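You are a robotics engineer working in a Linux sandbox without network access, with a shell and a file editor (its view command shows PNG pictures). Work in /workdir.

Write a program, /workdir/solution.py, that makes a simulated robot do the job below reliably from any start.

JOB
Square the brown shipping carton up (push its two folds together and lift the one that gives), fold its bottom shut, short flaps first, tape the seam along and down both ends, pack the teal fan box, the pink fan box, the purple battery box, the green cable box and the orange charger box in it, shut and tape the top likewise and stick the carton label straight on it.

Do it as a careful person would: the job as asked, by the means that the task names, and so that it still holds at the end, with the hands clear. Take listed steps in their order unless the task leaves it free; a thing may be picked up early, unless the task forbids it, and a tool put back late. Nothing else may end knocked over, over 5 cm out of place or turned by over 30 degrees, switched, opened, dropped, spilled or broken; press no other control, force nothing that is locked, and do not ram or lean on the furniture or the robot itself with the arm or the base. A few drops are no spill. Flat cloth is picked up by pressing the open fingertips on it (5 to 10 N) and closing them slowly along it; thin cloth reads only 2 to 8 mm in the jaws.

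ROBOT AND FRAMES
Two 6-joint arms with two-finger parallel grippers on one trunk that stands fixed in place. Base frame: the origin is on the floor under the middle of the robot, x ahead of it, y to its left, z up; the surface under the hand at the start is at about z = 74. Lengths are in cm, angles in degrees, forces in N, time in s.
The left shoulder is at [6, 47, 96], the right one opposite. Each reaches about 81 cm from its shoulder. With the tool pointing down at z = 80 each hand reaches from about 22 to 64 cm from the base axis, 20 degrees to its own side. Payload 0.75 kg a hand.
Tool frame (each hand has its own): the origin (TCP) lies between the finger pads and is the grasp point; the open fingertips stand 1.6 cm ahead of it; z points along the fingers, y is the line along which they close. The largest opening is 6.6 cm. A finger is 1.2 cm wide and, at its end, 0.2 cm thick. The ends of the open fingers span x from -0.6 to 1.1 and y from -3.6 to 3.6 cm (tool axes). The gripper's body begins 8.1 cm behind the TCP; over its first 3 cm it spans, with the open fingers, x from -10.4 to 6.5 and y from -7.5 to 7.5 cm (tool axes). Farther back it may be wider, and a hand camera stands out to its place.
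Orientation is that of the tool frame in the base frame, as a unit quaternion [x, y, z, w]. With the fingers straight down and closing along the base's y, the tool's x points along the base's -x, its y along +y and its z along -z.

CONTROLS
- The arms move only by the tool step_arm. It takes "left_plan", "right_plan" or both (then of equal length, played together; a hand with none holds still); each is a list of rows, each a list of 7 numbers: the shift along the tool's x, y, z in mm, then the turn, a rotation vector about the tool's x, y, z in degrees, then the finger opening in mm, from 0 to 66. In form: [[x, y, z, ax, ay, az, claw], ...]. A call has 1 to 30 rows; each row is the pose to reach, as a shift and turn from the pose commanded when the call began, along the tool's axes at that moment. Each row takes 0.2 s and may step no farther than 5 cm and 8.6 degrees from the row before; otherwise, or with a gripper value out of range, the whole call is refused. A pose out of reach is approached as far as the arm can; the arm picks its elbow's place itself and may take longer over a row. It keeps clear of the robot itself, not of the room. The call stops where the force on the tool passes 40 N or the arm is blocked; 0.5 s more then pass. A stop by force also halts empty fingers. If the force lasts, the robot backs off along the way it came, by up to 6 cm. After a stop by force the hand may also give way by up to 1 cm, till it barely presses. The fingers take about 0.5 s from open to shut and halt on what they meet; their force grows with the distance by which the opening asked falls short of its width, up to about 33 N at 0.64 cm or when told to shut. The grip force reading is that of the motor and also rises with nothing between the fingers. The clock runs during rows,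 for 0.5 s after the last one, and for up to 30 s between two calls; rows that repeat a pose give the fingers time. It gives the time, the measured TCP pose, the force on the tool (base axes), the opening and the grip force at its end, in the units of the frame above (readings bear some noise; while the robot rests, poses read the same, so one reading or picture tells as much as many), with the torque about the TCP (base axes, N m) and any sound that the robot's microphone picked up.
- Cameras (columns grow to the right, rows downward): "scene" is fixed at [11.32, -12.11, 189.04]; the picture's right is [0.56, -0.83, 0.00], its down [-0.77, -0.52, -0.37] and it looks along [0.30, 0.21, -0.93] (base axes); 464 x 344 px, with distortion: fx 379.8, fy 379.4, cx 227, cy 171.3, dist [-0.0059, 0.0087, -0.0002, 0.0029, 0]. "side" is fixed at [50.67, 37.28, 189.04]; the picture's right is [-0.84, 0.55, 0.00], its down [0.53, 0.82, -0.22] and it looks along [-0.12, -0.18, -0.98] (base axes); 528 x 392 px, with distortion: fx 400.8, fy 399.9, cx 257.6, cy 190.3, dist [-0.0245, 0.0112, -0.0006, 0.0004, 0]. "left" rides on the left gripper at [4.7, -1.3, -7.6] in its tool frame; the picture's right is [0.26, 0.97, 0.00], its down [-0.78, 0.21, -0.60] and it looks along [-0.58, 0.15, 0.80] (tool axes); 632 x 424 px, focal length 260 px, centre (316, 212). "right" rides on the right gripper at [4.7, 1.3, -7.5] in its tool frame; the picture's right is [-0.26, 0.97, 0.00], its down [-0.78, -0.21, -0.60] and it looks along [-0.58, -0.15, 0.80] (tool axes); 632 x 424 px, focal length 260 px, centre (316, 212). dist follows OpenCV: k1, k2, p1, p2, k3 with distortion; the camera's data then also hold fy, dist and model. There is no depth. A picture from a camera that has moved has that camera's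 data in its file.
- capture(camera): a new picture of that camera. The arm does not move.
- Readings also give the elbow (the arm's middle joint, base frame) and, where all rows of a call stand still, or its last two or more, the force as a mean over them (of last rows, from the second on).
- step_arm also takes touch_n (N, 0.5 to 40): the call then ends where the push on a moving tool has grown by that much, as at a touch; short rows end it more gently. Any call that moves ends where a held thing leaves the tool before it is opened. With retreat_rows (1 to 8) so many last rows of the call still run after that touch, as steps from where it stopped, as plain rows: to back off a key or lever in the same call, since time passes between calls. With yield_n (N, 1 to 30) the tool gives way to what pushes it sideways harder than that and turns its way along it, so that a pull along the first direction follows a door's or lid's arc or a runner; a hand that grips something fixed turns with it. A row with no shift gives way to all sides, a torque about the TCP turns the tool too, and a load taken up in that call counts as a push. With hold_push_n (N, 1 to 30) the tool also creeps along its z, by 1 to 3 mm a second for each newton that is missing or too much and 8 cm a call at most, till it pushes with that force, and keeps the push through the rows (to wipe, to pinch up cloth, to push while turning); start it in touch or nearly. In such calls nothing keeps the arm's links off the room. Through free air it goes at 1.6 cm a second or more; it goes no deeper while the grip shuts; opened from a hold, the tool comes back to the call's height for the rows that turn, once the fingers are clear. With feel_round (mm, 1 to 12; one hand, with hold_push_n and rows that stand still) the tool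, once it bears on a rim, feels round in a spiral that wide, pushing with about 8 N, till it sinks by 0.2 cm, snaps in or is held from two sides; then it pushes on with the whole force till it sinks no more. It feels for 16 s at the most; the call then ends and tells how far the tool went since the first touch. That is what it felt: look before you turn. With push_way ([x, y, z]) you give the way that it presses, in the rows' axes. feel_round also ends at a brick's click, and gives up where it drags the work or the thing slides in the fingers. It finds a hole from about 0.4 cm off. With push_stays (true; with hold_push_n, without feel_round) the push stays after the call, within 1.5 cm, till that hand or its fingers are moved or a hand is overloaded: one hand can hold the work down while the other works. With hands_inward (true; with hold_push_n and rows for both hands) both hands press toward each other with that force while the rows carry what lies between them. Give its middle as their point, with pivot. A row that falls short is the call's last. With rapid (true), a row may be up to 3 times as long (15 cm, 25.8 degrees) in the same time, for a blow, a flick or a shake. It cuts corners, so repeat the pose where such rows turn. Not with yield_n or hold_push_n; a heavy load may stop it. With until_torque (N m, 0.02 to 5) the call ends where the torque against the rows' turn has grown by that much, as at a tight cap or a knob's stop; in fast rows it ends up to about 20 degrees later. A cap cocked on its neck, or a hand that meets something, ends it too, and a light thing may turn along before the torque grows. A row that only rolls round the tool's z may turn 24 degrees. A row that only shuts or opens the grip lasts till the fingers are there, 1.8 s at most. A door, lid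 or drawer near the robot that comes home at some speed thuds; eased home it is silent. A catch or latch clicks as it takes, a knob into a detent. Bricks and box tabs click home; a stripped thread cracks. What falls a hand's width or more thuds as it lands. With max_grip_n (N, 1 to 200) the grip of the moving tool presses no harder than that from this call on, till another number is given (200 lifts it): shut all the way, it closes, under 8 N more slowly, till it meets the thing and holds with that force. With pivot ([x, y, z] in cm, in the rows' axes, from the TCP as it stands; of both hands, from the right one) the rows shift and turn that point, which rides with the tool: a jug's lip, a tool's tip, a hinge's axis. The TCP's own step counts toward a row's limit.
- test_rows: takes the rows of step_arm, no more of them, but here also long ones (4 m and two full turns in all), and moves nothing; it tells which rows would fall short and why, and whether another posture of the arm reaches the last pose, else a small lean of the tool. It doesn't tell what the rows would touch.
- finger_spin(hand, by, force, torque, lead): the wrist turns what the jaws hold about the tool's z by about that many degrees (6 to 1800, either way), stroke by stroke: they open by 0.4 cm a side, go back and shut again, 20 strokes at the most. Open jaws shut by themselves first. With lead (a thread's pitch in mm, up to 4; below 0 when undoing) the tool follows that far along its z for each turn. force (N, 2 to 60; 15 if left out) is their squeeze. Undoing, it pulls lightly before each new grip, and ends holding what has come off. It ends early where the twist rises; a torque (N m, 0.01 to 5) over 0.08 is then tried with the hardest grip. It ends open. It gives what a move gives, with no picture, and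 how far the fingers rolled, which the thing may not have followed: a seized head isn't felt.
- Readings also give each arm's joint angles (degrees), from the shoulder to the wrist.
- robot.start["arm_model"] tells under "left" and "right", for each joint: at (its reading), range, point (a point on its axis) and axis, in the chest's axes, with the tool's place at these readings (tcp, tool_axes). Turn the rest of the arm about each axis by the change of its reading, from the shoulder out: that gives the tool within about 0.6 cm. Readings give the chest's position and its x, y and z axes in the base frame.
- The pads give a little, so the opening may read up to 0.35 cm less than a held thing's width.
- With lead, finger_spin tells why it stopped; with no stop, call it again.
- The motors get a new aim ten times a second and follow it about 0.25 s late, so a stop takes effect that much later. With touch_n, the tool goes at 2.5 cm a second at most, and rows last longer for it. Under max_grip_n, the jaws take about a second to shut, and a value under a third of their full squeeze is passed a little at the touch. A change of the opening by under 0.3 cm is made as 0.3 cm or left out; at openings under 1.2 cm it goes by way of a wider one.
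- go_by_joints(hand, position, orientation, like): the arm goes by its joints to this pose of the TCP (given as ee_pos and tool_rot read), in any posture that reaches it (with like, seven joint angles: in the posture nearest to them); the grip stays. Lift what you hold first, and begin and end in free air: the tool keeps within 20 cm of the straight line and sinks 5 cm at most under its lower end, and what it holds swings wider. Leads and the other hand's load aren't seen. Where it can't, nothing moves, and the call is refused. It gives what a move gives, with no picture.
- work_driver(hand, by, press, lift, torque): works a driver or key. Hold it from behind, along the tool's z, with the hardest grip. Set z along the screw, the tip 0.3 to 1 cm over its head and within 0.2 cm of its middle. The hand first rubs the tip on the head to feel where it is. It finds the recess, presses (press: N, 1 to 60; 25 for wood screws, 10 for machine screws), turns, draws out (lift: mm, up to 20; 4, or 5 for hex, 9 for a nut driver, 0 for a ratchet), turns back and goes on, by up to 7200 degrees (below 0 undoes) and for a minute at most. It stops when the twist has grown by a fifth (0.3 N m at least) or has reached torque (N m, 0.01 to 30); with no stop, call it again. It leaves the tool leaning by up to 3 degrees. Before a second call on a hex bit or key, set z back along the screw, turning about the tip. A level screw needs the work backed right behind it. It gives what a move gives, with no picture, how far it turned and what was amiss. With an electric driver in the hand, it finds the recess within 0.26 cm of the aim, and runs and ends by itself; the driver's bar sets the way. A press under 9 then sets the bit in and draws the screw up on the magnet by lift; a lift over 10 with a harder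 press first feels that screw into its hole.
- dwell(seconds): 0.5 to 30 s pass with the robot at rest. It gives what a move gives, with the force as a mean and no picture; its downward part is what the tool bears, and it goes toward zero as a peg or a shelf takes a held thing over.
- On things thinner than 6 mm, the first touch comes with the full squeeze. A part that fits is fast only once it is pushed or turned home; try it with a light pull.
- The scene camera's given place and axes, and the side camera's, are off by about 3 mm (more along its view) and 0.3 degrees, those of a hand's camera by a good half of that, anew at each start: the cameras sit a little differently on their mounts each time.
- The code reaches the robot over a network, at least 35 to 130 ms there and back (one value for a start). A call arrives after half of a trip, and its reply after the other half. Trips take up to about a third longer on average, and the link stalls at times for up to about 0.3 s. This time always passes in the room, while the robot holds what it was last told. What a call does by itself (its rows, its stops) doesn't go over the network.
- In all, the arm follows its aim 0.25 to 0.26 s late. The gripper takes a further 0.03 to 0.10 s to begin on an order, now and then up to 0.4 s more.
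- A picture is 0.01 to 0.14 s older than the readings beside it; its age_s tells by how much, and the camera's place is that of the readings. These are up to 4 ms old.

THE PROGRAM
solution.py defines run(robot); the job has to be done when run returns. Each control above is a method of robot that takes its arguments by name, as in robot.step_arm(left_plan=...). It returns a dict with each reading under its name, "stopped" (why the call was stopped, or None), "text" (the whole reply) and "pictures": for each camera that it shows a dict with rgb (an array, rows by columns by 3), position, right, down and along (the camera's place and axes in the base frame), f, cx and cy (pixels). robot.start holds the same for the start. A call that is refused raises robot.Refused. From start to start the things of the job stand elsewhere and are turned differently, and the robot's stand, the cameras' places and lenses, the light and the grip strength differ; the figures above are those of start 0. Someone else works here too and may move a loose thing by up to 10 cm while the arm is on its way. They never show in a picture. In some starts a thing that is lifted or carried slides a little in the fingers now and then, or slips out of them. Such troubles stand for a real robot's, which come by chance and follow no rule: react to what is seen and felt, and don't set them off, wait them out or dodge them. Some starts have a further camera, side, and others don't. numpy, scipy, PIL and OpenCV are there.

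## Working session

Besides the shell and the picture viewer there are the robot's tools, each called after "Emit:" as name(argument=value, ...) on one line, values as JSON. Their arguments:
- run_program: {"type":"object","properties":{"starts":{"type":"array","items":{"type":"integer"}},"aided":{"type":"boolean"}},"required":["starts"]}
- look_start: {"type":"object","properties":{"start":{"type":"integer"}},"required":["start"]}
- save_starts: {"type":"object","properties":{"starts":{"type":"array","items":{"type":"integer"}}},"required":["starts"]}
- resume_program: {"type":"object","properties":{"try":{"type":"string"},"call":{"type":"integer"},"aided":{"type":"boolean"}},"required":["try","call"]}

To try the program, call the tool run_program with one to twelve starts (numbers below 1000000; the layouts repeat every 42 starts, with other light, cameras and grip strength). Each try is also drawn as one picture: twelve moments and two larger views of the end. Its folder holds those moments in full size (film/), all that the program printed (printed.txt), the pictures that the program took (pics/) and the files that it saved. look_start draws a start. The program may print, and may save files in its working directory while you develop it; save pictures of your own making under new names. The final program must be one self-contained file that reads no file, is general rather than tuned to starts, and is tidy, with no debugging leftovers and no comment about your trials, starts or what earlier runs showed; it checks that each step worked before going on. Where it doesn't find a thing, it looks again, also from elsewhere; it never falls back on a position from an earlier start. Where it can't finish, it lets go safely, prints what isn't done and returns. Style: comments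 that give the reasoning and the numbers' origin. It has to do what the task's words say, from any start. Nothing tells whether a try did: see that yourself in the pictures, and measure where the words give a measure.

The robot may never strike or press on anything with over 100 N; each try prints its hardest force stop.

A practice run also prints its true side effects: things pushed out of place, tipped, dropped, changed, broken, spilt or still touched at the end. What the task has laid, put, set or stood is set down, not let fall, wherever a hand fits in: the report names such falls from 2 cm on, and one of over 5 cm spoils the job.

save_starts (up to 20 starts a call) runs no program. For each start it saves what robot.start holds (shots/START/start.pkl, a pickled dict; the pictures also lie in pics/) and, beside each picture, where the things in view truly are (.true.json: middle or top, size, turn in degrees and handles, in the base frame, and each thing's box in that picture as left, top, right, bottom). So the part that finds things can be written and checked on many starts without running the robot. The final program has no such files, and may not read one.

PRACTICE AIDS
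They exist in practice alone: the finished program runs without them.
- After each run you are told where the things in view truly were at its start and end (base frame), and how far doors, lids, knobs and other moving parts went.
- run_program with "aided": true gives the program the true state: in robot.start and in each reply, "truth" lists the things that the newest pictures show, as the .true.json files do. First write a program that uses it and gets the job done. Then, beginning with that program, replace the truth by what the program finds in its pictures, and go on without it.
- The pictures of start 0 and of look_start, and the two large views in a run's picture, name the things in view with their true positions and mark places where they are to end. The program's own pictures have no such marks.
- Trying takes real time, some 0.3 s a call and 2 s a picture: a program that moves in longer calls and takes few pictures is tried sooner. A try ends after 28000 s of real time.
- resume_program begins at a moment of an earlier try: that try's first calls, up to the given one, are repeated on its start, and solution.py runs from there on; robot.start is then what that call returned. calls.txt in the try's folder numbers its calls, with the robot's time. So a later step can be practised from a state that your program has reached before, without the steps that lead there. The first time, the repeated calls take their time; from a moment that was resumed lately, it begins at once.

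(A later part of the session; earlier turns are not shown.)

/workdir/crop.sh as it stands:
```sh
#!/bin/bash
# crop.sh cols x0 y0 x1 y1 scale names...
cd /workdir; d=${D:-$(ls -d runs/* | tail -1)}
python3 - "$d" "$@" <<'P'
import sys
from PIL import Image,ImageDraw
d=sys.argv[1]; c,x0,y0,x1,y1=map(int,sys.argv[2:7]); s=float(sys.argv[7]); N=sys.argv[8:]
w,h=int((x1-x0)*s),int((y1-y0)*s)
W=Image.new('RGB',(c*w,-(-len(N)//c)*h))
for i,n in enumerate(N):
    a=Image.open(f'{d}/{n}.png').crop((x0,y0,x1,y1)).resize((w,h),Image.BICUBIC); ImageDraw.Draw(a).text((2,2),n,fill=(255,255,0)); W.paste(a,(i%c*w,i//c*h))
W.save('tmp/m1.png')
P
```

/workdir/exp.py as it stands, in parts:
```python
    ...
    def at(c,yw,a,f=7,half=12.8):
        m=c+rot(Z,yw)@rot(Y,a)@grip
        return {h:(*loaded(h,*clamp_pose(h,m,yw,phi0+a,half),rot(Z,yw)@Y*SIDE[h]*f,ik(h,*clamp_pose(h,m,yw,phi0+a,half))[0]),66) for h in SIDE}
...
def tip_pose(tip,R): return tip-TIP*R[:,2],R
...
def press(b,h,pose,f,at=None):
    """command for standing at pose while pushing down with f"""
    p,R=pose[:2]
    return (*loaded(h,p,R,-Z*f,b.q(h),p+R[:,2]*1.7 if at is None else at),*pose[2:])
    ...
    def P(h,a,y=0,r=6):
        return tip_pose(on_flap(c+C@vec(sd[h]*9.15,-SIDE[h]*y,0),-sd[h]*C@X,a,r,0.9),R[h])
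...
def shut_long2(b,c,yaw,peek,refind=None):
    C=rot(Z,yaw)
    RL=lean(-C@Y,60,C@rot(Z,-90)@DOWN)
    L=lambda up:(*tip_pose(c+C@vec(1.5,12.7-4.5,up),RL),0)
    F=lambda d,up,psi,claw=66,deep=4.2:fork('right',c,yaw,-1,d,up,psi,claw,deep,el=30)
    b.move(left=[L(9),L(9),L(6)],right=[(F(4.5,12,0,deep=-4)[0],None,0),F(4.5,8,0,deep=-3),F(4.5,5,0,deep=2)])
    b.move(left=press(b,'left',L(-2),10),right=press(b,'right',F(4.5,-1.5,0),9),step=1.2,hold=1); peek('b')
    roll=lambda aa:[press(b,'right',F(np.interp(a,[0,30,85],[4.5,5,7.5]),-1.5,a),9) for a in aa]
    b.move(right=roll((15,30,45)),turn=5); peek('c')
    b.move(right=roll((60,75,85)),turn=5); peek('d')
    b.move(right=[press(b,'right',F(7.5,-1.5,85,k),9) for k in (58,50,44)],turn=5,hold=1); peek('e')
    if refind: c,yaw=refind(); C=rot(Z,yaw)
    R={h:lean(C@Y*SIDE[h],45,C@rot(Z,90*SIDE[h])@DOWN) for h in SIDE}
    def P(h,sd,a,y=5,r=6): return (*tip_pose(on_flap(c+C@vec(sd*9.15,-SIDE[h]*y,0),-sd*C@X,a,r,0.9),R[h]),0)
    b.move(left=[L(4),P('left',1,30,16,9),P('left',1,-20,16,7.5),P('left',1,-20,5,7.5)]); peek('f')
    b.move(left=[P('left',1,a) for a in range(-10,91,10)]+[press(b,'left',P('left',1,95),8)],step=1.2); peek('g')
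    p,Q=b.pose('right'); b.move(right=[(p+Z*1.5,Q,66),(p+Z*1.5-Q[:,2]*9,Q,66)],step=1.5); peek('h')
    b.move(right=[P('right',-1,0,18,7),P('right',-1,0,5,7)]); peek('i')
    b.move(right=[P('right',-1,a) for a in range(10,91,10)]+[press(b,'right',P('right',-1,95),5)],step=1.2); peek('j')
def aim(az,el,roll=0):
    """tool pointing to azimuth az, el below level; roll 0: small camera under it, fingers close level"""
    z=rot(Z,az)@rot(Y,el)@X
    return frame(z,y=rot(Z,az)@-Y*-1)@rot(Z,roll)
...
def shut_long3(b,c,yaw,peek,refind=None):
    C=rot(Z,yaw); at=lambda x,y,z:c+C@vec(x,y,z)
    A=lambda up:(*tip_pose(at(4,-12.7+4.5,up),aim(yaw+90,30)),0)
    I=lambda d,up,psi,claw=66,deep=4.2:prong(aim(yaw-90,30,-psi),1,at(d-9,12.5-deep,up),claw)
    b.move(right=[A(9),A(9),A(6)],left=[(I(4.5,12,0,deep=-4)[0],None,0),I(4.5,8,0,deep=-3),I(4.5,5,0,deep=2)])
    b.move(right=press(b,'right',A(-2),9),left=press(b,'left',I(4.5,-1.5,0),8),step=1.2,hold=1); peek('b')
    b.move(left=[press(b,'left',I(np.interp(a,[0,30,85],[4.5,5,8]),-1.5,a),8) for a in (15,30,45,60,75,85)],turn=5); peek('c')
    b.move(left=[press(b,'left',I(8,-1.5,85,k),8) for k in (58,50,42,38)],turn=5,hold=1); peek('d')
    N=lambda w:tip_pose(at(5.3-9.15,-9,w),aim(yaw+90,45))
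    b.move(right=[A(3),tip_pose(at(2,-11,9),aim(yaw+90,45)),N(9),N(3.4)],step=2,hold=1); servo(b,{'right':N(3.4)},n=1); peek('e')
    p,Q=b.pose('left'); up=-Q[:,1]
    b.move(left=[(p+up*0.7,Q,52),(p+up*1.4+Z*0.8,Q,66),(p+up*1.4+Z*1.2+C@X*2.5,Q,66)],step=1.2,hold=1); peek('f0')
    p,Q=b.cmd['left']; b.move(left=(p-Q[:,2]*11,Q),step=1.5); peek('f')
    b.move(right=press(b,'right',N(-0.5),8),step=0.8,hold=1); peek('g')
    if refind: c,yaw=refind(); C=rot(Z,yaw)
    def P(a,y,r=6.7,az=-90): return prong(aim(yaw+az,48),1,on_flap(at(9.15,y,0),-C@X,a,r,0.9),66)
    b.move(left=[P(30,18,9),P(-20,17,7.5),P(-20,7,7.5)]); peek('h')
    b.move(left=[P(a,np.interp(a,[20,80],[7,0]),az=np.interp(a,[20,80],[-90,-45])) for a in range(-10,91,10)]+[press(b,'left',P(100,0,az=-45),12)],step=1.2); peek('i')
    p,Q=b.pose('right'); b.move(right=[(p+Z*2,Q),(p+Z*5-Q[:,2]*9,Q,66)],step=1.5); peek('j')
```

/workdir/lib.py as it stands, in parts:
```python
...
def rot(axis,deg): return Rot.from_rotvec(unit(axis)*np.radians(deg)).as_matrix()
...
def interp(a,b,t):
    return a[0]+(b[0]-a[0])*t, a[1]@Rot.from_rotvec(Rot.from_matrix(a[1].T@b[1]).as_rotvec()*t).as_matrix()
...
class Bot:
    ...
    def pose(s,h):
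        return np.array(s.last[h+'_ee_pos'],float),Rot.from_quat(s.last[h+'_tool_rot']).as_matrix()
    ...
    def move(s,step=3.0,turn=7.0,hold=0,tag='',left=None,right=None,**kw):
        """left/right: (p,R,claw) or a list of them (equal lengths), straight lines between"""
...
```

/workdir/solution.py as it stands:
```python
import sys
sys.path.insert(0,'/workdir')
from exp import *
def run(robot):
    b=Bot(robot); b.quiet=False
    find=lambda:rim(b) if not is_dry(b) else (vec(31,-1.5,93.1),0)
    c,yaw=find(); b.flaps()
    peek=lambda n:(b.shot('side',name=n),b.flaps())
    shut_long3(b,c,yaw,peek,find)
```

Emit:
resume_program(try="030_start13", call=88, aided=true)

```text
start 13: the program ran to its end; ended at 159 s after 24 calls; force stops 0; side effects: set carton back bottom is still touched; set carton front bottom is still touched; picture: runs/043_start13/film.png
truly, at the start (base frame, cm): brown shipping carton middle [31.7, 21.4, 74.2], turned -85.0 degrees; teal fan box middle [54.3, 35.9, 77.3], turned 176.0 degrees; brown shipping carton inside top [27.3, 21.0, 83.3], turned -85.0 degrees; pink fan box middle [52.5, 50.7, 77.3], turned -108.0 degrees; purple battery box middle [24.6, 47.3, 75.2], turned 79.0 degrees; green cable box middle [35.6, 38.8, 75.2], turned -166.0 degrees; orange charger box middle [32.9, 48.0, 75.7], turned -128.0 degrees; carton label middle [59.6, -34.6, 81.5], turned -96.0 degrees; brown shipping carton back wall middle [33.1, 3.4, 75.2], turned to 178.0 degrees (shut 90.0, open 0.0); brown shipping carton back bottom flap middle [23.5, 2.7, 75.2], turned to 0.0 degrees (shut 90.0, open 0.0); brown shipping carton right wall middle [33.4, -0.1, 74.5], turned to 2.0 degrees (shut 90.0, open 0.0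); brown shipping carton right bottom flap middle [24.2, -0.8, 74.5], turned to -0.0 degrees (shut 90.0, open 0.0); brown shipping carton back top flap middle [42.7, 4.2, 75.2], turned to 0.0 degrees (shut 90.0, open 0.0); brown shipping carton right top flap middle [42.6, 0.7, 74.5], turned to -0.0 degrees (shut 90.0, open 0.0); brown shipping carton front bottom flap middle [22.1, 20.6, 74.2], turned to 0.0 degrees (shut 90.0, open 0.0); brown shipping carton left wall middle [31.4, 24.9, 74.9], turned to 2.0 degrees (shut 90.0, open 0.0)
truly, at the end (base frame, cm): brown shipping carton middle [24.3, -4.0, 88.1], turned -74.0 degrees; teal fan box middle [54.7, 35.8, 77.3], turned 177.0 degrees; brown shipping carton inside top [33.1, -1.5, 92.6], turned -74.0 degrees; pink fan box middle [52.5, 50.7, 77.3], turned -108.0 degrees; purple battery box middle [24.6, 47.3, 75.2], turned 79.0 degrees; green cable box middle [35.6, 38.8, 75.2], turned -166.0 degrees; orange charger box middle [32.9, 48.0, 75.7], turned -128.0 degrees; carton label middle [59.6, -34.6, 81.5], turned -96.0 degrees; brown shipping carton back bottom flap middle [38.2, -0.5, 95.4], turned to 61.1 degrees (shut 90.0, open 0.0); brown shipping carton right bottom flap middle [35.5, -9.5, 92.9], turned to 89.0 degrees (shut 90.0, open 0.0); brown shipping carton front bottom flap middle [26.1, -3.4, 97.3], turned to 25.3 degrees (shut 90.0, open 0.0); brown shipping carton left bottom flap middle [30.8, 6.1, 93.0], turned to 87.7 degrees (shut 90.0, open 0.0); brown shipping carton back wall middle [42.1, 0.6, 88.1], turned to 91.6 degrees (shut 90.0, open 0.0); brown shipping carton right wall middle [36.6, -13.9, 88.1], turned to 88.4 degrees (shut 90.0, open 0.0); brown shipping carton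 left wall middle [29.7, 10.5, 88.1], turned to 88.4 degrees (shut 90.0, open 0.0); brown shipping carton back top flap middle [42.5, 0.7, 78.5], turned to -5.1 degrees (shut 90.0, open 0.0)
truly, parts that move: brown shipping carton back wall turns from 90 (shut) to 0 (open) degrees: 178 at the start, 88.5 to 178 on the way, 91.6 at the end; brown shipping carton back bottom flap turns from 90 (shut) to 0 (open) degrees: 0 at the start, -0.3 to 61.1 on the way, 61.1 at the end; brown shipping carton right wall turns from 90 (shut) to 0 (open) degrees: 2 at the start, 2 to 91.5 on the way, 88.4 at the end; brown shipping carton right bottom flap turns from 90 (shut) to 0 (open) degrees: -0 at the start, -0 to 107.8 on the way, 89 at the end; brown shipping carton back top flap turns from 90 (shut) to 0 (open) degrees: 0 at the start, -5.1 to 0 on the way, -5.1 at the end; brown shipping carton right top flap turns from 90 (shut) to 0 (open) degrees: -0 at the start, -0 to -0 on the way, -0 at the end; brown shipping carton front bottom flap turns from 90 (shut) to 0 (open) degrees: 0 at the start, 0 to 69.4 on the way, 25.3 at the end; brown shipping carton left wall turns from 90 (shut) to 0 (open) degrees: 2 at the start, 2 to 91.5 on the way, 88.4 at the end
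    T C [21.7, -1.8, 88.1] -90/90 bbf -0.3 bw 91.3 fbf 0.1 lbf 51.0 lw 88.7 rbf 54.0 rw 88.7
#2  L p[22.8 11.0 99.5] e[-0.2 0.5 0.6] r[-1 -1 -0] F[-1 3 0] op 6.6/0 R p[34.8 -11.4 101.2] e[-0.1 -0.1 1.2] r[1 -1 -0] F[1 -1 2] op 0.0/26
#3  L p[23.4 8.2 93.8] e[0.5 -0.5 2.4] r[-3 -5 -1] F[-3 6 14] op 6.6/0 R p[34.8 -11.2 92.5] e[0.3 0.4 1.8] r[2 -2 0] F[-0 -1 8] op 0.0/26
    T C [22.0, -1.8, 88.1] -90/90 bbf -0.3 bw 91.4 fbf 0.1 lbf 110.6 lw 88.6 rbf 106.3 rw 88.6
#5  L p[28.5 6.4 96.5] e[-0.8 -0.6 2.4] r[-3 -3 -2] F[-6 6 16] op 6.5/0
    T C [22.3, -2.1, 88.1] -90/90 bbf -0.3 bw 90.5 fbf 53.2 lbf 95.9 lw 89.6 rbf 106.2 rw 89.5
#7  L p[28.9 6.7 95.3] e[-0.5 -1.1 2.4] r[-3 -1 -1] F[0 -6 11] op 3.8/0
    T C [22.3, -2.1, 88.1] -90/90 bbf -0.3 bw 90.6 fbf 69.1 lbf 95.6 lw 89.4 rbf 106.2 rw 89.4
#9  R p[27.1 -12.1 98.7] e[0.1 -0.3 0.9] r[1 -1 0] F[1 -0 2] op 0.0/26
#10  R p[26.9 -11.8 97.7] e[0.0 -0.3 0.8] r[1 -1 -0] F[0 -2 1] op 0.0/26
    T C [22.4, -2.0, 88.1] -90/90 bbf -0.3 bw 91.0 fbf 69.4 lbf 95.6 lw 89.0 rbf 88.3 rw 89.0
#12  L p[31.1 6.2 98.5] e[-0.2 0.2 0.8] r[-1 -1 0] F[-4 2 -0] op 6.6/0
    T C [22.6, -2.0, 88.1] -88/90 bbf -0.3 bw 92.2 fbf 54.9 lbf 92.3 lw 87.8 rbf 86.3 rw 87.8
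#14  L p[31.5 15.7 103.4] e[0.1 -0.0 0.4] r[-1 -1 0] F[3 -2 -0] op 6.6/0
    T C [22.6, -2.0, 88.1] -88/90 bbf -0.3 bw 92.2 fbf 54.9 lbf 90.7 lw 87.8 rbf 86.3 rw 87.8
#16  R p[26.7 -11.7 94.5] e[-0.0 0.5 1.6] r[2 -1 0] F[-1 -1 10] op 0.0/26
    T C [26.0, -2.9, 88.1] -81/90 bbf -0.3 fbf 37.5 ftf -2.1 lbf 88.7 lw 87.9 rbf 83.8 rw 87.9
#19  L p[42.4 8.6 102.0] e[-0.4 0.3 0.9] r[-1 -0 -0] F[-3 4 -1] op 6.6/0
    T C [26.0, -2.9, 88.1] -81/90 bbf -0.3 bw 92.1 fbf 37.5 ftf -2.1 lbf 88.7 lw 87.9 rbf 83.8 rw 87.9
#21  L p[37.6 -1.3 97.4] e[3.5 0.8 5.7] r[-5 -4 3] F[5 6 29] op 6.6/0
    T C [24.9, -3.5, 88.1] -75/90 bbf 60.3 bw 91.4 fbf 25.3 ftf -0.6 lbf 87.4 lw 88.6 rbf 88.9 rw 88.6
#23  R p[26.1 -18.1 105.1] e[-0.2 -0.2 -0.2] r[1 -0 0] F[1 1 -3] op 6.6/0
    T C [24.3, -4.0, 88.1] -74/90 bbf 61.1 btf -5.1 bw 91.6 fbf 25.3 lbf 87.6 lw 88.4 rbf 89.0 rw 88.4
```

```bash
cd /workdir; python3 - <<'E'
s=open('exp.py').read()
i=s.index("    b.move(left=[press(b,'left',I(8,-1.5,85,k),8)"); j=s.index("    if refind: c,yaw=refind(); C=rot(Z,yaw)\n    def P(a,y,r=6.7")
s=s[:i]+'''    b.move(left=[press(b,'left',I(8,-1.5,85,k),8) for k in (58,50,42)],turn=5,hold=1); peek('d')
    e=(b.pose('left')[0]-b.cmd['left'][0])[2]-0.7
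    J=lambda d,psi,claw,ex=0:press(b,'left',I(d,-1.5+e-ex,psi,claw),8)
    b.move(left=[J(8,85,42),J(9,70,42),J(10,50,46),J(10.8,30,54)],turn=5,step=0.6); peek('e')
    b.move(left=[J(11.5,10,60),J(11.5,0,60,1.5)],turn=5,step=0.6,hold=1); peek('f')
    N=lambda w:tip_pose(at(5.3-9.15,-10,w),aim(yaw+90,45))
    b.move(right=[A(3),N(4),press(b,'right',N(-0.5),8)],step=1.5,hold=1); peek('g')
    p,Q=b.pose('left'); b.move(left=[(p+Z*2,Q,66),(p+Z*3-Q[:,2]*8,Q,66)],step=1.5)
'''+s[j:]
open('exp.py','w').write(s)
E
python3 dry.py 030 88
```

```text
dry ok 20 calls 32 s; last call of runs/030_start13 111 142.7 s capture
```

Emit:
resume_program(try="030_start13", call=88, aided=true)

```text
start 13: the program ran to its end; ended at 158 s after 22 calls; force stops 0; side effects: set carton back bottom is still touched; set carton front bottom is still touched; picture: runs/044_start13/film.png
truly, at the start (base frame, cm): brown shipping carton middle [31.7, 21.4, 74.2], turned -85.0 degrees; teal fan box middle [54.3, 35.9, 77.3], turned 176.0 degrees; brown shipping carton inside top [27.3, 21.0, 83.3], turned -85.0 degrees; pink fan box middle [52.5, 50.7, 77.3], turned -108.0 degrees; purple battery box middle [24.6, 47.3, 75.2], turned 79.0 degrees; green cable box middle [35.6, 38.8, 75.2], turned -166.0 degrees; orange charger box middle [32.9, 48.0, 75.7], turned -128.0 degrees; carton label middle [59.6, -34.6, 81.5], turned -96.0 degrees; brown shipping carton back wall middle [33.1, 3.4, 75.2], turned to 178.0 degrees (shut 90.0, open 0.0); brown shipping carton back bottom flap middle [23.5, 2.7, 75.2], turned to 0.0 degrees (shut 90.0, open 0.0); brown shipping carton right wall middle [33.4, -0.1, 74.5], turned to 2.0 degrees (shut 90.0, open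 0.0); brown shipping carton right bottom flap middle [24.2, -0.8, 74.5], turned to -0.0 degrees (shut 90.0, open 0.0); brown shipping carton back top flap middle [42.7, 4.2, 75.2], turned to 0.0 degrees (shut 90.0, open 0.0); brown shipping carton right top flap middle [42.6, 0.7, 74.5], turned to -0.0 degrees (shut 90.0, open 0.0); brown shipping carton front bottom flap middle [22.1, 20.6, 74.2], turned to 0.0 degrees (shut 90.0, open 0.0); brown shipping carton left wall middle [31.4, 24.9, 74.9], turned to 2.0 degrees (shut 90.0, open 0.0)
truly, at the end (base frame, cm): brown shipping carton middle [19.4, -2.0, 88.1], turned -84.0 degrees; teal fan box middle [54.7, 35.8, 77.3], turned 177.0 degrees; brown shipping carton inside top [28.6, -1.0, 92.6], turned -84.0 degrees; pink fan box middle [52.5, 50.7, 77.3], turned -108.0 degrees; purple battery box middle [24.6, 47.3, 75.2], turned 79.0 degrees; green cable box middle [35.6, 38.8, 75.2], turned -166.0 degrees; orange charger box middle [32.9, 48.0, 75.7], turned -128.0 degrees; carton label middle [59.6, -34.6, 81.5], turned -96.0 degrees; brown shipping carton back bottom flap middle [33.5, -1.1, 94.7], turned to 71.0 degrees (shut 90.0, open 0.0); brown shipping carton right bottom flap middle [29.7, -9.4, 92.9], turned to 89.3 degrees (shut 90.0, open 0.0); brown shipping carton front bottom flap middle [23.9, -1.5, 94.1], turned to 78.7 degrees (shut 90.0, open 0.0); brown shipping carton back wall middle [37.8, -0.6, 88.1], turned to 92.1 degrees (shut 90.0, open 0.0); brown shipping carton left bottom flap middle [27.6, 6.8, 92.9], turned to 89.5 degrees (shut 90.0, open 0.0); brown shipping carton right wall middle [30.0, -13.9, 88.1], turned to 87.9 degrees (shut 90.0, open 0.0); brown shipping carton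 left wall middle [27.2, 11.3, 88.1], turned to 87.9 degrees (shut 90.0, open 0.0); brown shipping carton back top flap middle [37.7, -0.6, 78.5], turned to 0.6 degrees (shut 90.0, open 0.0)
truly, parts that move: brown shipping carton back wall turns from 90 (shut) to 0 (open) degrees: 178 at the start, 88.5 to 178 on the way, 92.1 at the end; brown shipping carton back bottom flap turns from 90 (shut) to 0 (open) degrees: 0 at the start, -0.3 to 71 on the way, 71 at the end; brown shipping carton right wall turns from 90 (shut) to 0 (open) degrees: 2 at the start, 2 to 91.5 on the way, 87.9 at the end; brown shipping carton right bottom flap turns from 90 (shut) to 0 (open) degrees: -0 at the start, -0 to 107.8 on the way, 89.3 at the end; brown shipping carton back top flap turns from 90 (shut) to 0 (open) degrees: 0 at the start, 0 to 0.6 on the way, 0.6 at the end; brown shipping carton right top flap turns from 90 (shut) to 0 (open) degrees: -0 at the start, -0 to -0 on the way, -0 at the end; brown shipping carton front bottom flap turns from 90 (shut) to 0 (open) degrees: 0 at the start, 0 to 90.3 on the way, 78.7 at the end; brown shipping carton left wall turns from 90 (shut) to 0 (open) degrees: 2 at the start, 2 to 91.5 on the way, 87.9 at the end
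    T C [21.7, -1.8, 88.1] -90/90 bbf -0.3 bw 91.3 fbf 0.1 lbf 51.0 lw 88.7 rbf 54.0 rw 88.7
#2  L p[22.9 11.0 99.5] e[-0.2 0.5 0.6] r[-1 -1 -0] F[-1 3 0] op 6.6/0 R p[34.8 -11.4 101.2] e[-0.1 -0.1 1.2] r[1 -1 0] F[1 -1 2] op 0.0/26
#3  L p[23.4 8.2 93.8] e[0.5 -0.5 2.4] r[-3 -4 -1] F[-3 6 14] op 6.6/0 R p[34.7 -11.2 92.4] e[0.3 0.5 1.7] r[2 -2 0] F[0 -1 8] op 0.0/26
    T C [22.0, -1.8, 88.1] -90/90 bbf -0.3 bw 91.4 fbf 0.1 lbf 110.5 lw 88.6 rbf 106.4 rw 88.6
#5  L p[28.5 6.4 96.5] e[-0.8 -0.6 2.4] r[-3 -3 -2] F[-7 6 16] op 6.5/0
    T C [22.3, -2.1, 88.1] -90/90 bbf -0.3 bw 90.4 fbf 53.2 lbf 96.0 lw 89.6 rbf 106.3 rw 89.6
#7  L p[28.9 6.6 95.5] e[-0.5 -1.1 2.4] r[-3 -2 -1] F[-0 -7 11] op 4.1/0
    T C [22.3, -2.0, 88.1] -90/90 bbf -0.3 bw 90.7 fbf 67.3 lbf 95.6 lw 89.3 rbf 106.3 rw 89.3
#9  L p[29.7 7.2 96.0] e[-0.4 -0.8 1.9] r[-2 -0 -0] F[0 -3 6] op 5.2/2
    T C [22.5, -1.5, 88.1] -91/90 bbf -0.3 bw 91.2 fbf 64.4 lbf 88.9 lw 88.8 rbf 106.5 rw 88.8
#11  L p[30.7 7.8 94.8] e[0.6 -0.9 3.3] r[-4 0 2] F[0 0 18] op 6.0/0
    T C [22.5, -1.5, 88.1] -91/90 bbf -0.3 bw 91.2 fbf 90.3 lbf 90.0 lw 88.8 rbf 106.5 rw 88.8
#13  R p[27.3 -12.8 94.6] e[0.6 0.4 1.7] r[3 -2 -1] F[3 0 11] op 0.0/26
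    T C [22.2, -1.5, 88.1] -91/90 bbf -0.3 bw 91.2 fbf 90.3 lbf 90.0 lw 88.8 rbf 90.0 rw 88.8
#15  L p[30.6 14.8 101.9] e[0.0 -0.1 0.5] r[-1 -1 -0] F[3 -3 -1] op 6.6/0
#17  L p[40.5 6.9 102.0] e[-0.3 0.3 0.9] r[-1 -0 -0] F[-3 4 -1] op 6.6/0
    T C [22.2, -1.5, 88.1] -91/90 bbf -0.3 bw 91.2 fbf 90.3 lbf 90.0 lw 88.8 rbf 90.0 rw 88.8
#19  L p[31.8 -2.4 96.3] e[1.5 -0.3 4.5] r[-2 -5 -2] F[-1 4 22] op 6.6/0
    T C [19.2, -1.8, 88.0] -84/90 bbf 70.4 btf 0.4 bw 92.2 fbf 90.3 lbf 90.0 lw 87.9 rbf 90.0 rw 87.8
#21  R p[26.9 -19.4 105.6] e[-0.2 -0.1 -0.1] r[1 -0 0] F[1 1 -3] op 6.6/0
    T C [19.4, -2.0, 88.1] -84/90 bbf 71.0 btf 0.6 bw 92.1 fbf 78.7 lbf 89.5 lw 87.9 rbf 89.3 rw 87.9
```

```bash
cd /workdir; ./crop.sh 3 150 170 350 370 2.2 h_side i_side j_side
```

```text
(no output)
```

View /workdir/tmp/m1.png

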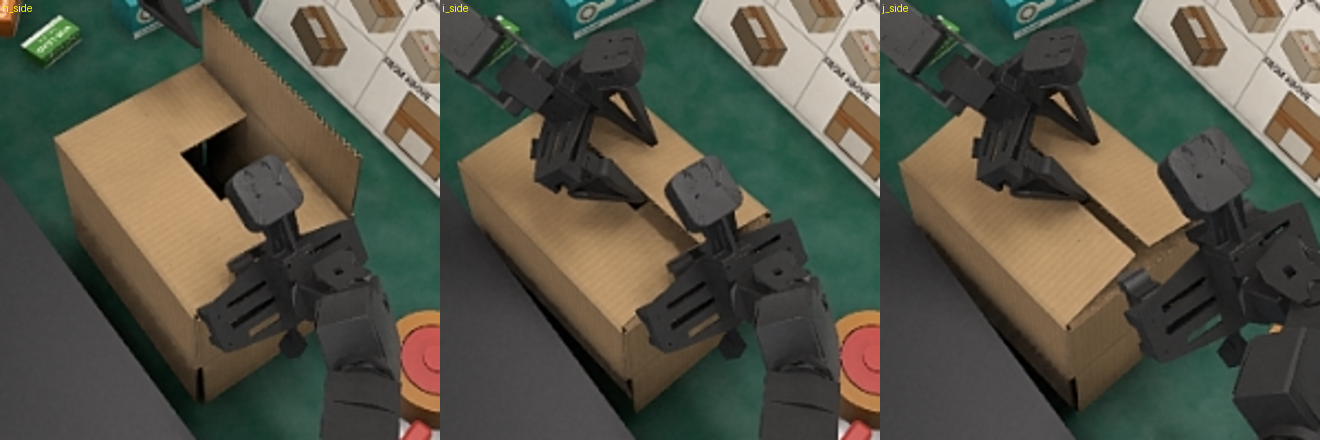

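```bash
cd /workdir; python3 - <<'E'
s=open('exp.py').read()
s=s.replace("N=lambda w:tip_pose(at(5.3-9.15,-10,w),aim(yaw+90,45))\n    b.move(right=[A(3),N(4),press(b,'right',N(-0.5),8)]","N=lambda w:tip_pose(at(5.3-9.15,-5,w),aim(yaw+90,40))\n    b.move(right=[A(3),N(4),press(b,'right',N(-0.5),14)]")
i=s.index("    b.move(left=[P(30,18,9),P(-20,17,7.5)")
s=s[:i]+'''    b.move(left=[P(30,18,9),P(-20,17,8),P(-20,3,8)]); peek('h')
    b.move(left=[P(a,3,np.interp(a,[50,90],[7.8,6])) for a in range(-10,91,10)]+[press(b,'left',P(100,3,5.8),10)],step=1.2); peek('i')
    p,Q=b.pose('right'); b.move(right=[(p+Z*2,Q),(p+Z*5-Q[:,2]*9,Q,66)],step=1.5); peek('j')
'''
open('exp.py','w').write(s)
E
python3 dry.py 030 88
```

```text
dry ok 20 calls 32 s; last call of runs/030_start13 111 142.7 s capture
```

Emit:
resume_program(try="030_start13", call=88, aided=true)

```text
start 13: the program ran to its end; ended at 158 s after 22 calls; force stops 0; side effects: set carton back bottom is still touched; picture: runs/045_start13/film.png
truly, at the start (base frame, cm): brown shipping carton middle [31.7, 21.4, 74.2], turned -85.0 degrees; teal fan box middle [54.3, 35.9, 77.3], turned 176.0 degrees; brown shipping carton inside top [27.3, 21.0, 83.3], turned -85.0 degrees; pink fan box middle [52.5, 50.7, 77.3], turned -108.0 degrees; purple battery box middle [24.6, 47.3, 75.2], turned 79.0 degrees; green cable box middle [35.6, 38.8, 75.2], turned -166.0 degrees; orange charger box middle [32.9, 48.0, 75.7], turned -128.0 degrees; carton label middle [59.6, -34.6, 81.5], turned -96.0 degrees; brown shipping carton back wall middle [33.1, 3.4, 75.2], turned to 178.0 degrees (shut 90.0, open 0.0); brown shipping carton back bottom flap middle [23.5, 2.7, 75.2], turned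 to 0.0 degrees (shut 90.0, open 0.0); brown shipping carton right wall middle [33.4, -0.1, 74.5], turned to 2.0 degrees (shut 90.0, open 0.0); brown shipping carton right bottom flap middle [24.2, -0.8, 74.5], turned to -0.0 degrees (shut 90.0, open 0.0); brown shipping carton back top flap middle [42.7, 4.2, 75.2], turned to 0.0 degrees (shut 90.0, open 0.0); brown shipping carton right top flap middle [42.6, 0.7, 74.5], turned to -0.0 degrees (shut 90.0, open 0.0); brown shipping carton front bottom flap middle [22.1, 20.6, 74.2], turned to 0.0 degrees (shut 90.0, open 0.0); brown shipping carton left wall middle [31.4, 24.9, 74.9], turned to 2.0 degrees (shut 90.0, open 0.0)
truly, at the end (base frame, cm): brown shipping carton middle [19.5, -1.5, 87.8], turned -91.0 degrees; teal fan box middle [54.7, 35.8, 77.3], turned 177.0 degrees; brown shipping carton inside top [28.6, -1.7, 92.4], turned -91.0 degrees; pink fan box middle [52.5, 50.7, 77.3], turned -108.0 degrees; purple battery box middle [24.6, 47.3, 75.2], turned 79.0 degrees; green cable box middle [35.6, 38.8, 75.2], turned -166.0 degrees; orange charger box middle [32.9, 48.0, 75.7], turned -128.0 degrees; carton label middle [59.6, -34.6, 81.5], turned -96.0 degrees; brown shipping carton back bottom flap middle [36.8, -2.1, 97.7], turned to 10.9 degrees (shut 90.0, open 0.0); brown shipping carton left bottom flap middle [28.7, 6.3, 92.8], turned to 88.0 degrees (shut 90.0, open 0.0); brown shipping carton back wall middle [37.9, -2.1, 88.1], turned to 90.7 degrees (shut 90.0, open 0.0); brown shipping carton front bottom flap middle [22.9, -1.5, 95.8], turned to 51.4 degrees (shut 90.0, open 0.0); brown shipping carton left wall middle [29.0, 10.9, 88.0], turned to 89.3 degrees (shut 90.0, open 0.0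); brown shipping carton right bottom flap middle [28.4, -9.9, 92.9], turned to 87.1 degrees (shut 90.0, open 0.0); brown shipping carton right wall middle [28.4, -14.5, 88.0], turned to 89.3 degrees (shut 90.0, open 0.0); brown shipping carton back top flap middle [38.2, -2.1, 78.5], turned to -2.8 degrees (shut 90.0, open 0.0)
truly, parts that move: brown shipping carton back wall turns from 90 (shut) to 0 (open) degrees: 178 at the start, 88.5 to 178 on the way, 90.7 at the end; brown shipping carton back bottom flap turns from 90 (shut) to 0 (open) degrees: 0 at the start, -0.3 to 10.9 on the way, 10.9 at the end; brown shipping carton right wall turns from 90 (shut) to 0 (open) degrees: 2 at the start, 2 to 91.5 on the way, 89.3 at the end; brown shipping carton right bottom flap turns from 90 (shut) to 0 (open) degrees: -0 at the start, -0 to 107.8 on the way, 87.1 at the end; brown shipping carton back top flap turns from 90 (shut) to 0 (open) degrees: 0 at the start, -2.8 to 0 on the way, -2.8 at the end; brown shipping carton right top flap turns from 90 (shut) to 0 (open) degrees: -0 at the start, -0 to -0 on the way, 0 at the end; brown shipping carton front bottom flap turns from 90 (shut) to 0 (open) degrees: 0 at the start, 0 to 90.3 on the way, 51.4 at the end; brown shipping carton left wall turns from 90 (shut) to 0 (open) degrees: 2 at the start, 2 to 91.5 on the way, 89.3 at the end
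    T C [21.7, -1.8, 88.1] -90/90 bbf -0.3 bw 91.3 fbf 0.1 lbf 51.0 lw 88.7 rbf 54.0 rw 88.7
#2  L p[22.8 11.0 99.5] e[-0.2 0.5 0.6] r[-1 -1 -0] F[-1 3 0] op 6.6/0 R p[34.8 -11.4 101.2] e[-0.1 -0.1 1.2] r[1 -1 -0] F[1 -1 2] op 0.0/26
#3  L p[23.4 8.2 93.8] e[0.5 -0.5 2.4] r[-3 -5 -1] F[-3 6 14] op 6.6/0 R p[34.8 -11.2 92.5] e[0.3 0.4 1.8] r[2 -2 0] F[-0 -1 8] op 0.0/26
    T C [22.0, -1.8, 88.1] -90/90 bbf -0.3 bw 91.4 fbf 0.1 lbf 110.6 lw 88.6 rbf 106.3 rw 88.6
#5  L p[28.5 6.4 96.5] e[-0.8 -0.6 2.4] r[-3 -3 -2] F[-6 6 16] op 6.5/0
    T C [22.3, -2.1, 88.1] -90/90 bbf -0.3 bw 90.5 fbf 53.2 lbf 95.9 lw 89.6 rbf 106.2 rw 89.5
#7  L p[28.9 6.5 95.5] e[-0.6 -1.1 2.5] r[-3 -1 -1] F[1 -6 10] op 4.2/0
    T C [22.3, -2.1, 88.1] -90/90 bbf -0.3 bw 90.6 fbf 66.6 lbf 94.9 lw 89.4 rbf 106.2 rw 89.4
#9  L p[29.8 7.3 96.0] e[-0.3 -0.7 1.8] r[-2 0 0] F[-2 -3 7] op 5.5/2
    T C [22.6, -1.6, 88.1] -92/90 bbf -0.3 bw 90.7 fbf 63.9 lbf 88.6 lw 89.3 rbf 106.4 rw 89.3
#11  L p[30.7 7.8 94.8] e[0.6 -0.8 3.3] r[-4 0 2] F[1 -1 17] op 6.0/0
    T C [22.6, -1.5, 88.1] -92/90 bbf -0.3 bw 90.6 fbf 90.3 lbf 90.0 lw 89.4 rbf 106.4 rw 89.4
#13  R p[27.1 -7.9 94.5] e[0.5 0.7 2.6] r[3 -2 -0] F[1 1 15] op 0.0/25
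    T C [22.2, -1.5, 88.1] -92/90 bbf -0.3 bw 90.6 fbf 90.3 lbf 90.0 lw 89.4 rbf 90.0 rw 89.4
#15  L p[30.6 14.9 102.0] e[0.0 0.0 0.5] r[-1 -1 0] F[3 -3 -0] op 6.6/0
#17  L p[40.6 2.5 102.6] e[-0.3 0.2 1.1] r[-1 -0 -0] F[-4 4 -1] op 6.6/0
    T C [22.2, -1.5, 88.1] -92/90 bbf -0.3 bw 90.6 fbf 90.3 ftf 0.5 lbf 90.0 rbf 90.0 rw 89.4
#19  L p[33.5 3.2 97.4] e[2.4 0.0 4.8] r[-5 -6 1] F[0 7 31] op 6.6/0
    T C [19.3, -1.5, 87.7] -91/89 bbf 10.2 bw 90.7 fbf 90.3 lbf 90.0 lw 89.4 rbf 90.0 rw 89.4
#21  R p[26.8 -15.1 104.8] e[-0.2 -0.2 -0.1] r[0 -0 0] F[1 1 -3] op 6.6/0
    T C [19.5, -1.5, 87.8] -91/89 bbf 10.9 btf -2.8 bw 90.7 fbf 51.4 lbf 88.0 lw 89.3 rbf 87.1 rw 89.3
```

```bash
cd /workdir; ./crop.sh 3 150 150 350 350 2.2 h_side i_side j_side
```

```text
(no output)
```

View /workdir/tmp/m1.png

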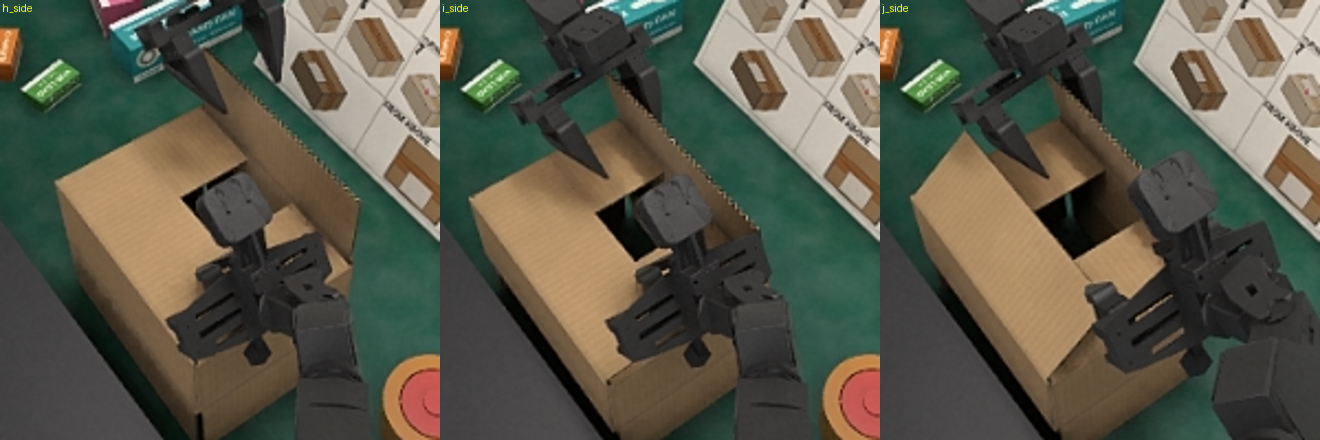

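```bash
cd /workdir; python3 - <<'E'
s=open('exp.py').read()
s=s.replace("N=lambda w:tip_pose(at(5.3-9.15,-5,w),aim(yaw+90,40))\n    b.move(right=[A(3),N(4),press(b,'right',N(-0.5),14)]","N=lambda w:tip_pose(at(5.3-9.15,-5,w),aim(yaw+45,45))\n    b.move(right=[A(3),N(4),press(b,'right',N(-0.5),12)]")
s=s.replace("P(-20,17,8),P(-20,3,8)]","P(-20,17,7),P(-20,4,7)]").replace("P(a,3,np.interp(a,[50,90],[7.8,6]))","P(a,4,np.interp(a,[50,90],[7,6]))").replace("P(100,3,5.8)","P(100,4,5.8)")
open('exp.py','w').write(s)
E
python3 dry.py 030 88
```

```text
dry ok 20 calls 32 s; last call of runs/030_start13 111 142.7 s capturecall 12 right ['9:jump[ 60.  -4. 125.  -4.  10.   6.]', '10:jump[ 66.  -4. 123. -34.  18.  43.]'] 2 [26.02 -8.11 92.25]
```

Emit:
resume_program(try="030_start13", call=88, aided=true)

```text
start 13: the program ran to its end; ended at 157 s after 22 calls; force stops 0; side effects: set carton back bottom is still touched; picture: runs/046_start13/film.png
truly, at the start (base frame, cm): brown shipping carton middle [31.7, 21.4, 74.2], turned -85.0 degrees; teal fan box middle [54.3, 35.9, 77.3], turned 176.0 degrees; brown shipping carton inside top [27.3, 21.0, 83.3], turned -85.0 degrees; pink fan box middle [52.5, 50.7, 77.3], turned -108.0 degrees; purple battery box middle [24.6, 47.3, 75.2], turned 79.0 degrees; green cable box middle [35.6, 38.8, 75.2], turned -166.0 degrees; orange charger box middle [32.9, 48.0, 75.7], turned -128.0 degrees; carton label middle [59.6, -34.6, 81.5], turned -96.0 degrees; brown shipping carton back wall middle [33.1, 3.4, 75.2], turned to 178.0 degrees (shut 90.0, open 0.0); brown shipping carton back bottom flap middle [23.5, 2.7, 75.2], turned to 0.0 degrees (shut 90.0, open 0.0); brown shipping carton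 right wall middle [33.4, -0.1, 74.5], turned to 2.0 degrees (shut 90.0, open 0.0); brown shipping carton right bottom flap middle [24.2, -0.8, 74.5], turned to -0.0 degrees (shut 90.0, open 0.0); brown shipping carton back top flap middle [42.7, 4.2, 75.2], turned to 0.0 degrees (shut 90.0, open 0.0); brown shipping carton right top flap middle [42.6, 0.7, 74.5], turned to -0.0 degrees (shut 90.0, open 0.0); brown shipping carton front bottom flap middle [22.1, 20.6, 74.2], turned to 0.0 degrees (shut 90.0, open 0.0); brown shipping carton left wall middle [31.4, 24.9, 74.9], turned to 2.0 degrees (shut 90.0, open 0.0)
truly, at the end (base frame, cm): brown shipping carton middle [20.2, -3.6, 88.1], turned -79.0 degrees; teal fan box middle [54.7, 35.8, 77.3], turned 177.0 degrees; brown shipping carton inside top [29.2, -1.8, 92.6], turned -79.0 degrees; pink fan box middle [52.5, 50.7, 77.3], turned -108.0 degrees; purple battery box middle [24.6, 47.3, 75.2], turned 79.0 degrees; green cable box middle [35.6, 38.8, 75.2], turned -166.0 degrees; orange charger box middle [32.9, 48.0, 75.7], turned -128.0 degrees; carton label middle [59.6, -34.6, 81.5], turned -96.0 degrees; brown shipping carton back bottom flap middle [37.7, -0.8, 97.7], turned to 8.2 degrees (shut 90.0, open 0.0); brown shipping carton left bottom flap middle [27.6, 5.8, 92.9], turned to 88.9 degrees (shut 90.0, open 0.0); brown shipping carton back wall middle [38.3, -0.7, 88.1], turned to 92.1 degrees (shut 90.0, open 0.0); brown shipping carton front bottom flap middle [23.7, -2.9, 96.1], turned to 50.8 degrees (shut 90.0, open 0.0); brown shipping carton left wall middle [26.9, 10.3, 88.1], turned to 87.9 degrees (shut 90.0, open 0.0); brown shipping carton right bottom flap middle [31.0, -10.1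, 93.0], turned to 87.9 degrees (shut 90.0, open 0.0); brown shipping carton back top flap middle [38.3, -0.7, 78.5], turned to 1.2 degrees (shut 90.0, open 0.0); brown shipping carton left top flap middle [26.9, 10.3, 78.9], turned to -0.0 degrees (shut 90.0, open 0.0)
truly, parts that move: brown shipping carton back wall turns from 90 (shut) to 0 (open) degrees: 178 at the start, 88.5 to 178 on the way, 92.1 at the end; brown shipping carton back bottom flap turns from 90 (shut) to 0 (open) degrees: 0 at the start, -0.3 to 8.2 on the way, 8.2 at the end; brown shipping carton right wall turns from 90 (shut) to 0 (open) degrees: 2 at the start, 2 to 91.5 on the way, 87.9 at the end; brown shipping carton right bottom flap turns from 90 (shut) to 0 (open) degrees: -0 at the start, -0 to 107.8 on the way, 87.9 at the end; brown shipping carton back top flap turns from 90 (shut) to 0 (open) degrees: 0 at the start, 0 to 1.2 on the way, 1.2 at the end; brown shipping carton right top flap turns from 90 (shut) to 0 (open) degrees: -0 at the start, -0 to -0 on the way, -0 at the end; brown shipping carton front bottom flap turns from 90 (shut) to 0 (open) degrees: 0 at the start, 0 to 90.3 on the way, 50.8 at the end; brown shipping carton left wall turns from 90 (shut) to 0 (open) degrees: 2 at the start, 2 to 91.5 on the way, 87.9 at the end
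    T C [21.7, -1.8, 88.1] -90/90 bbf -0.3 bw 91.3 fbf 0.1 lbf 51.0 lw 88.7 rbf 54.0 rw 88.7
#2  L p[22.8 11.0 99.5] e[-0.2 0.5 0.6] r[-1 -1 -0] F[-1 3 0] op 6.6/0 R p[34.8 -11.4 101.2] e[-0.1 -0.1 1.2] r[1 -1 -0] F[1 -1 2] op 0.0/26
#3  L p[23.4 8.2 93.8] e[0.5 -0.5 2.4] r[-3 -5 -1] F[-3 6 14] op 6.6/0 R p[34.8 -11.2 92.5] e[0.3 0.4 1.8] r[2 -2 0] F[-0 -1 8] op 0.0/26
    T C [22.0, -1.8, 88.1] -90/90 bbf -0.3 bw 91.4 fbf 0.1 lbf 110.6 lw 88.6 rbf 106.3 rw 88.6
#5  L p[28.5 6.4 96.5] e[-0.8 -0.6 2.4] r[-3 -3 -2] F[-6 6 16] op 6.5/0
    T C [22.3, -2.1, 88.1] -90/90 bbf -0.3 bw 90.5 fbf 53.2 lbf 95.9 lw 89.6 rbf 106.2 rw 89.5
#7  L p[28.9 6.6 95.5] e[-0.6 -1.0 2.4] r[-3 -1 -1] F[-1 -5 10] op 4.1/0
    T C [22.3, -2.0, 88.1] -90/90 bbf -0.3 bw 90.7 fbf 67.2 lbf 95.6 lw 89.3 rbf 106.2 rw 89.3
#9  L p[29.8 7.2 96.0] e[-0.3 -0.8 1.9] r[-2 -0 0] F[-0 -3 8] op 5.5/2
    T C [22.5, -1.6, 88.1] -91/90 bbf -0.3 bw 90.9 fbf 64.2 lbf 88.7 lw 89.1 rbf 106.4 rw 89.1
#11  L p[30.7 7.8 94.8] e[0.6 -0.9 3.3] r[-4 0 2] F[1 -2 18] op 6.0/0
    T C [22.5, -1.6, 88.1] -91/90 bbf -0.3 bw 90.9 fbf 90.3 lbf 90.0 lw 89.1 rbf 106.4 rw 89.1
#13  R p[29.1 -8.9 97.8] e[3.2 -0.8 5.5] r[7 -3 15] F[1 3 -1] op 0.0/26
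    {'right hand out of reach, approached as far as the arm can': "row 10 (row 10: the arm can't take that pose from this posture; short by 0.4 cm and 2.0 de"}
    T C [22.2, -1.6, 88.1] -91/90 bbf -0.3 bw 90.9 fbf 90.3 lbf 90.0 lw 89.1 rbf 90.0 rw 89.1
#15  L p[30.6 14.8 101.9] e[0.0 -0.1 0.4] r[-1 -1 -0] F[3 -2 -0] op 6.6/0
#17  L p[40.2 3.9 101.6] e[-0.3 0.3 1.0] r[-1 -0 -0] F[-3 4 -1] op 6.6/0
    T C [22.2, -1.5, 88.1] -91/90 bbf -0.3 bw 91.0 fbf 71.5 lbf 89.1 lw 89.0 rbf 88.4 rw 89.0
#19  L p[33.3 4.4 97.6] e[2.2 0.1 5.0] r[-5 -5 2] F[-0 11 34] op 6.6/1
    T C [20.2, -3.6, 88.1] -79/90 bbf 8.0 bw 92.1 fbf 71.5 lbf 89.3 lw 87.9 rbf 88.1 rw 87.9
#21  R p[25.3 -14.8 108.7] e[-0.3 -0.0 -0.2] r[0 -1 1] F[1 1 -3] op 6.6/0
    T C [20.2, -3.6, 88.1] -79/90 bbf 8.2 btf 1.2 bw 92.1 fbf 50.8 lbf 88.9 lw 87.9 rbf 87.9
```

```bash
cd /workdir; python3 - <<'E'
s=open('exp.py').read()
s=s.replace("N=lambda w:tip_pose(at(5.3-9.15,-5,w),aim(yaw+45,45))\n    b.move(right=[A(3),N(4),press(b,'right',N(-0.5),12)]","N=lambda w:tip_pose(at(5.3-9.15,-7,w),aim(yaw+45,62))\n    b.move(right=[A(3),tip_pose(at(1,-9,4),aim(yaw+90,62)),N(4),press(b,'right',N(-0.5),14)]")
open('exp.py','w').write(s)
E
python3 dry.py 030 88
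```

```text
dry ok 20 calls 34 s; last call of runs/030_start13 111 142.7 s capture
```

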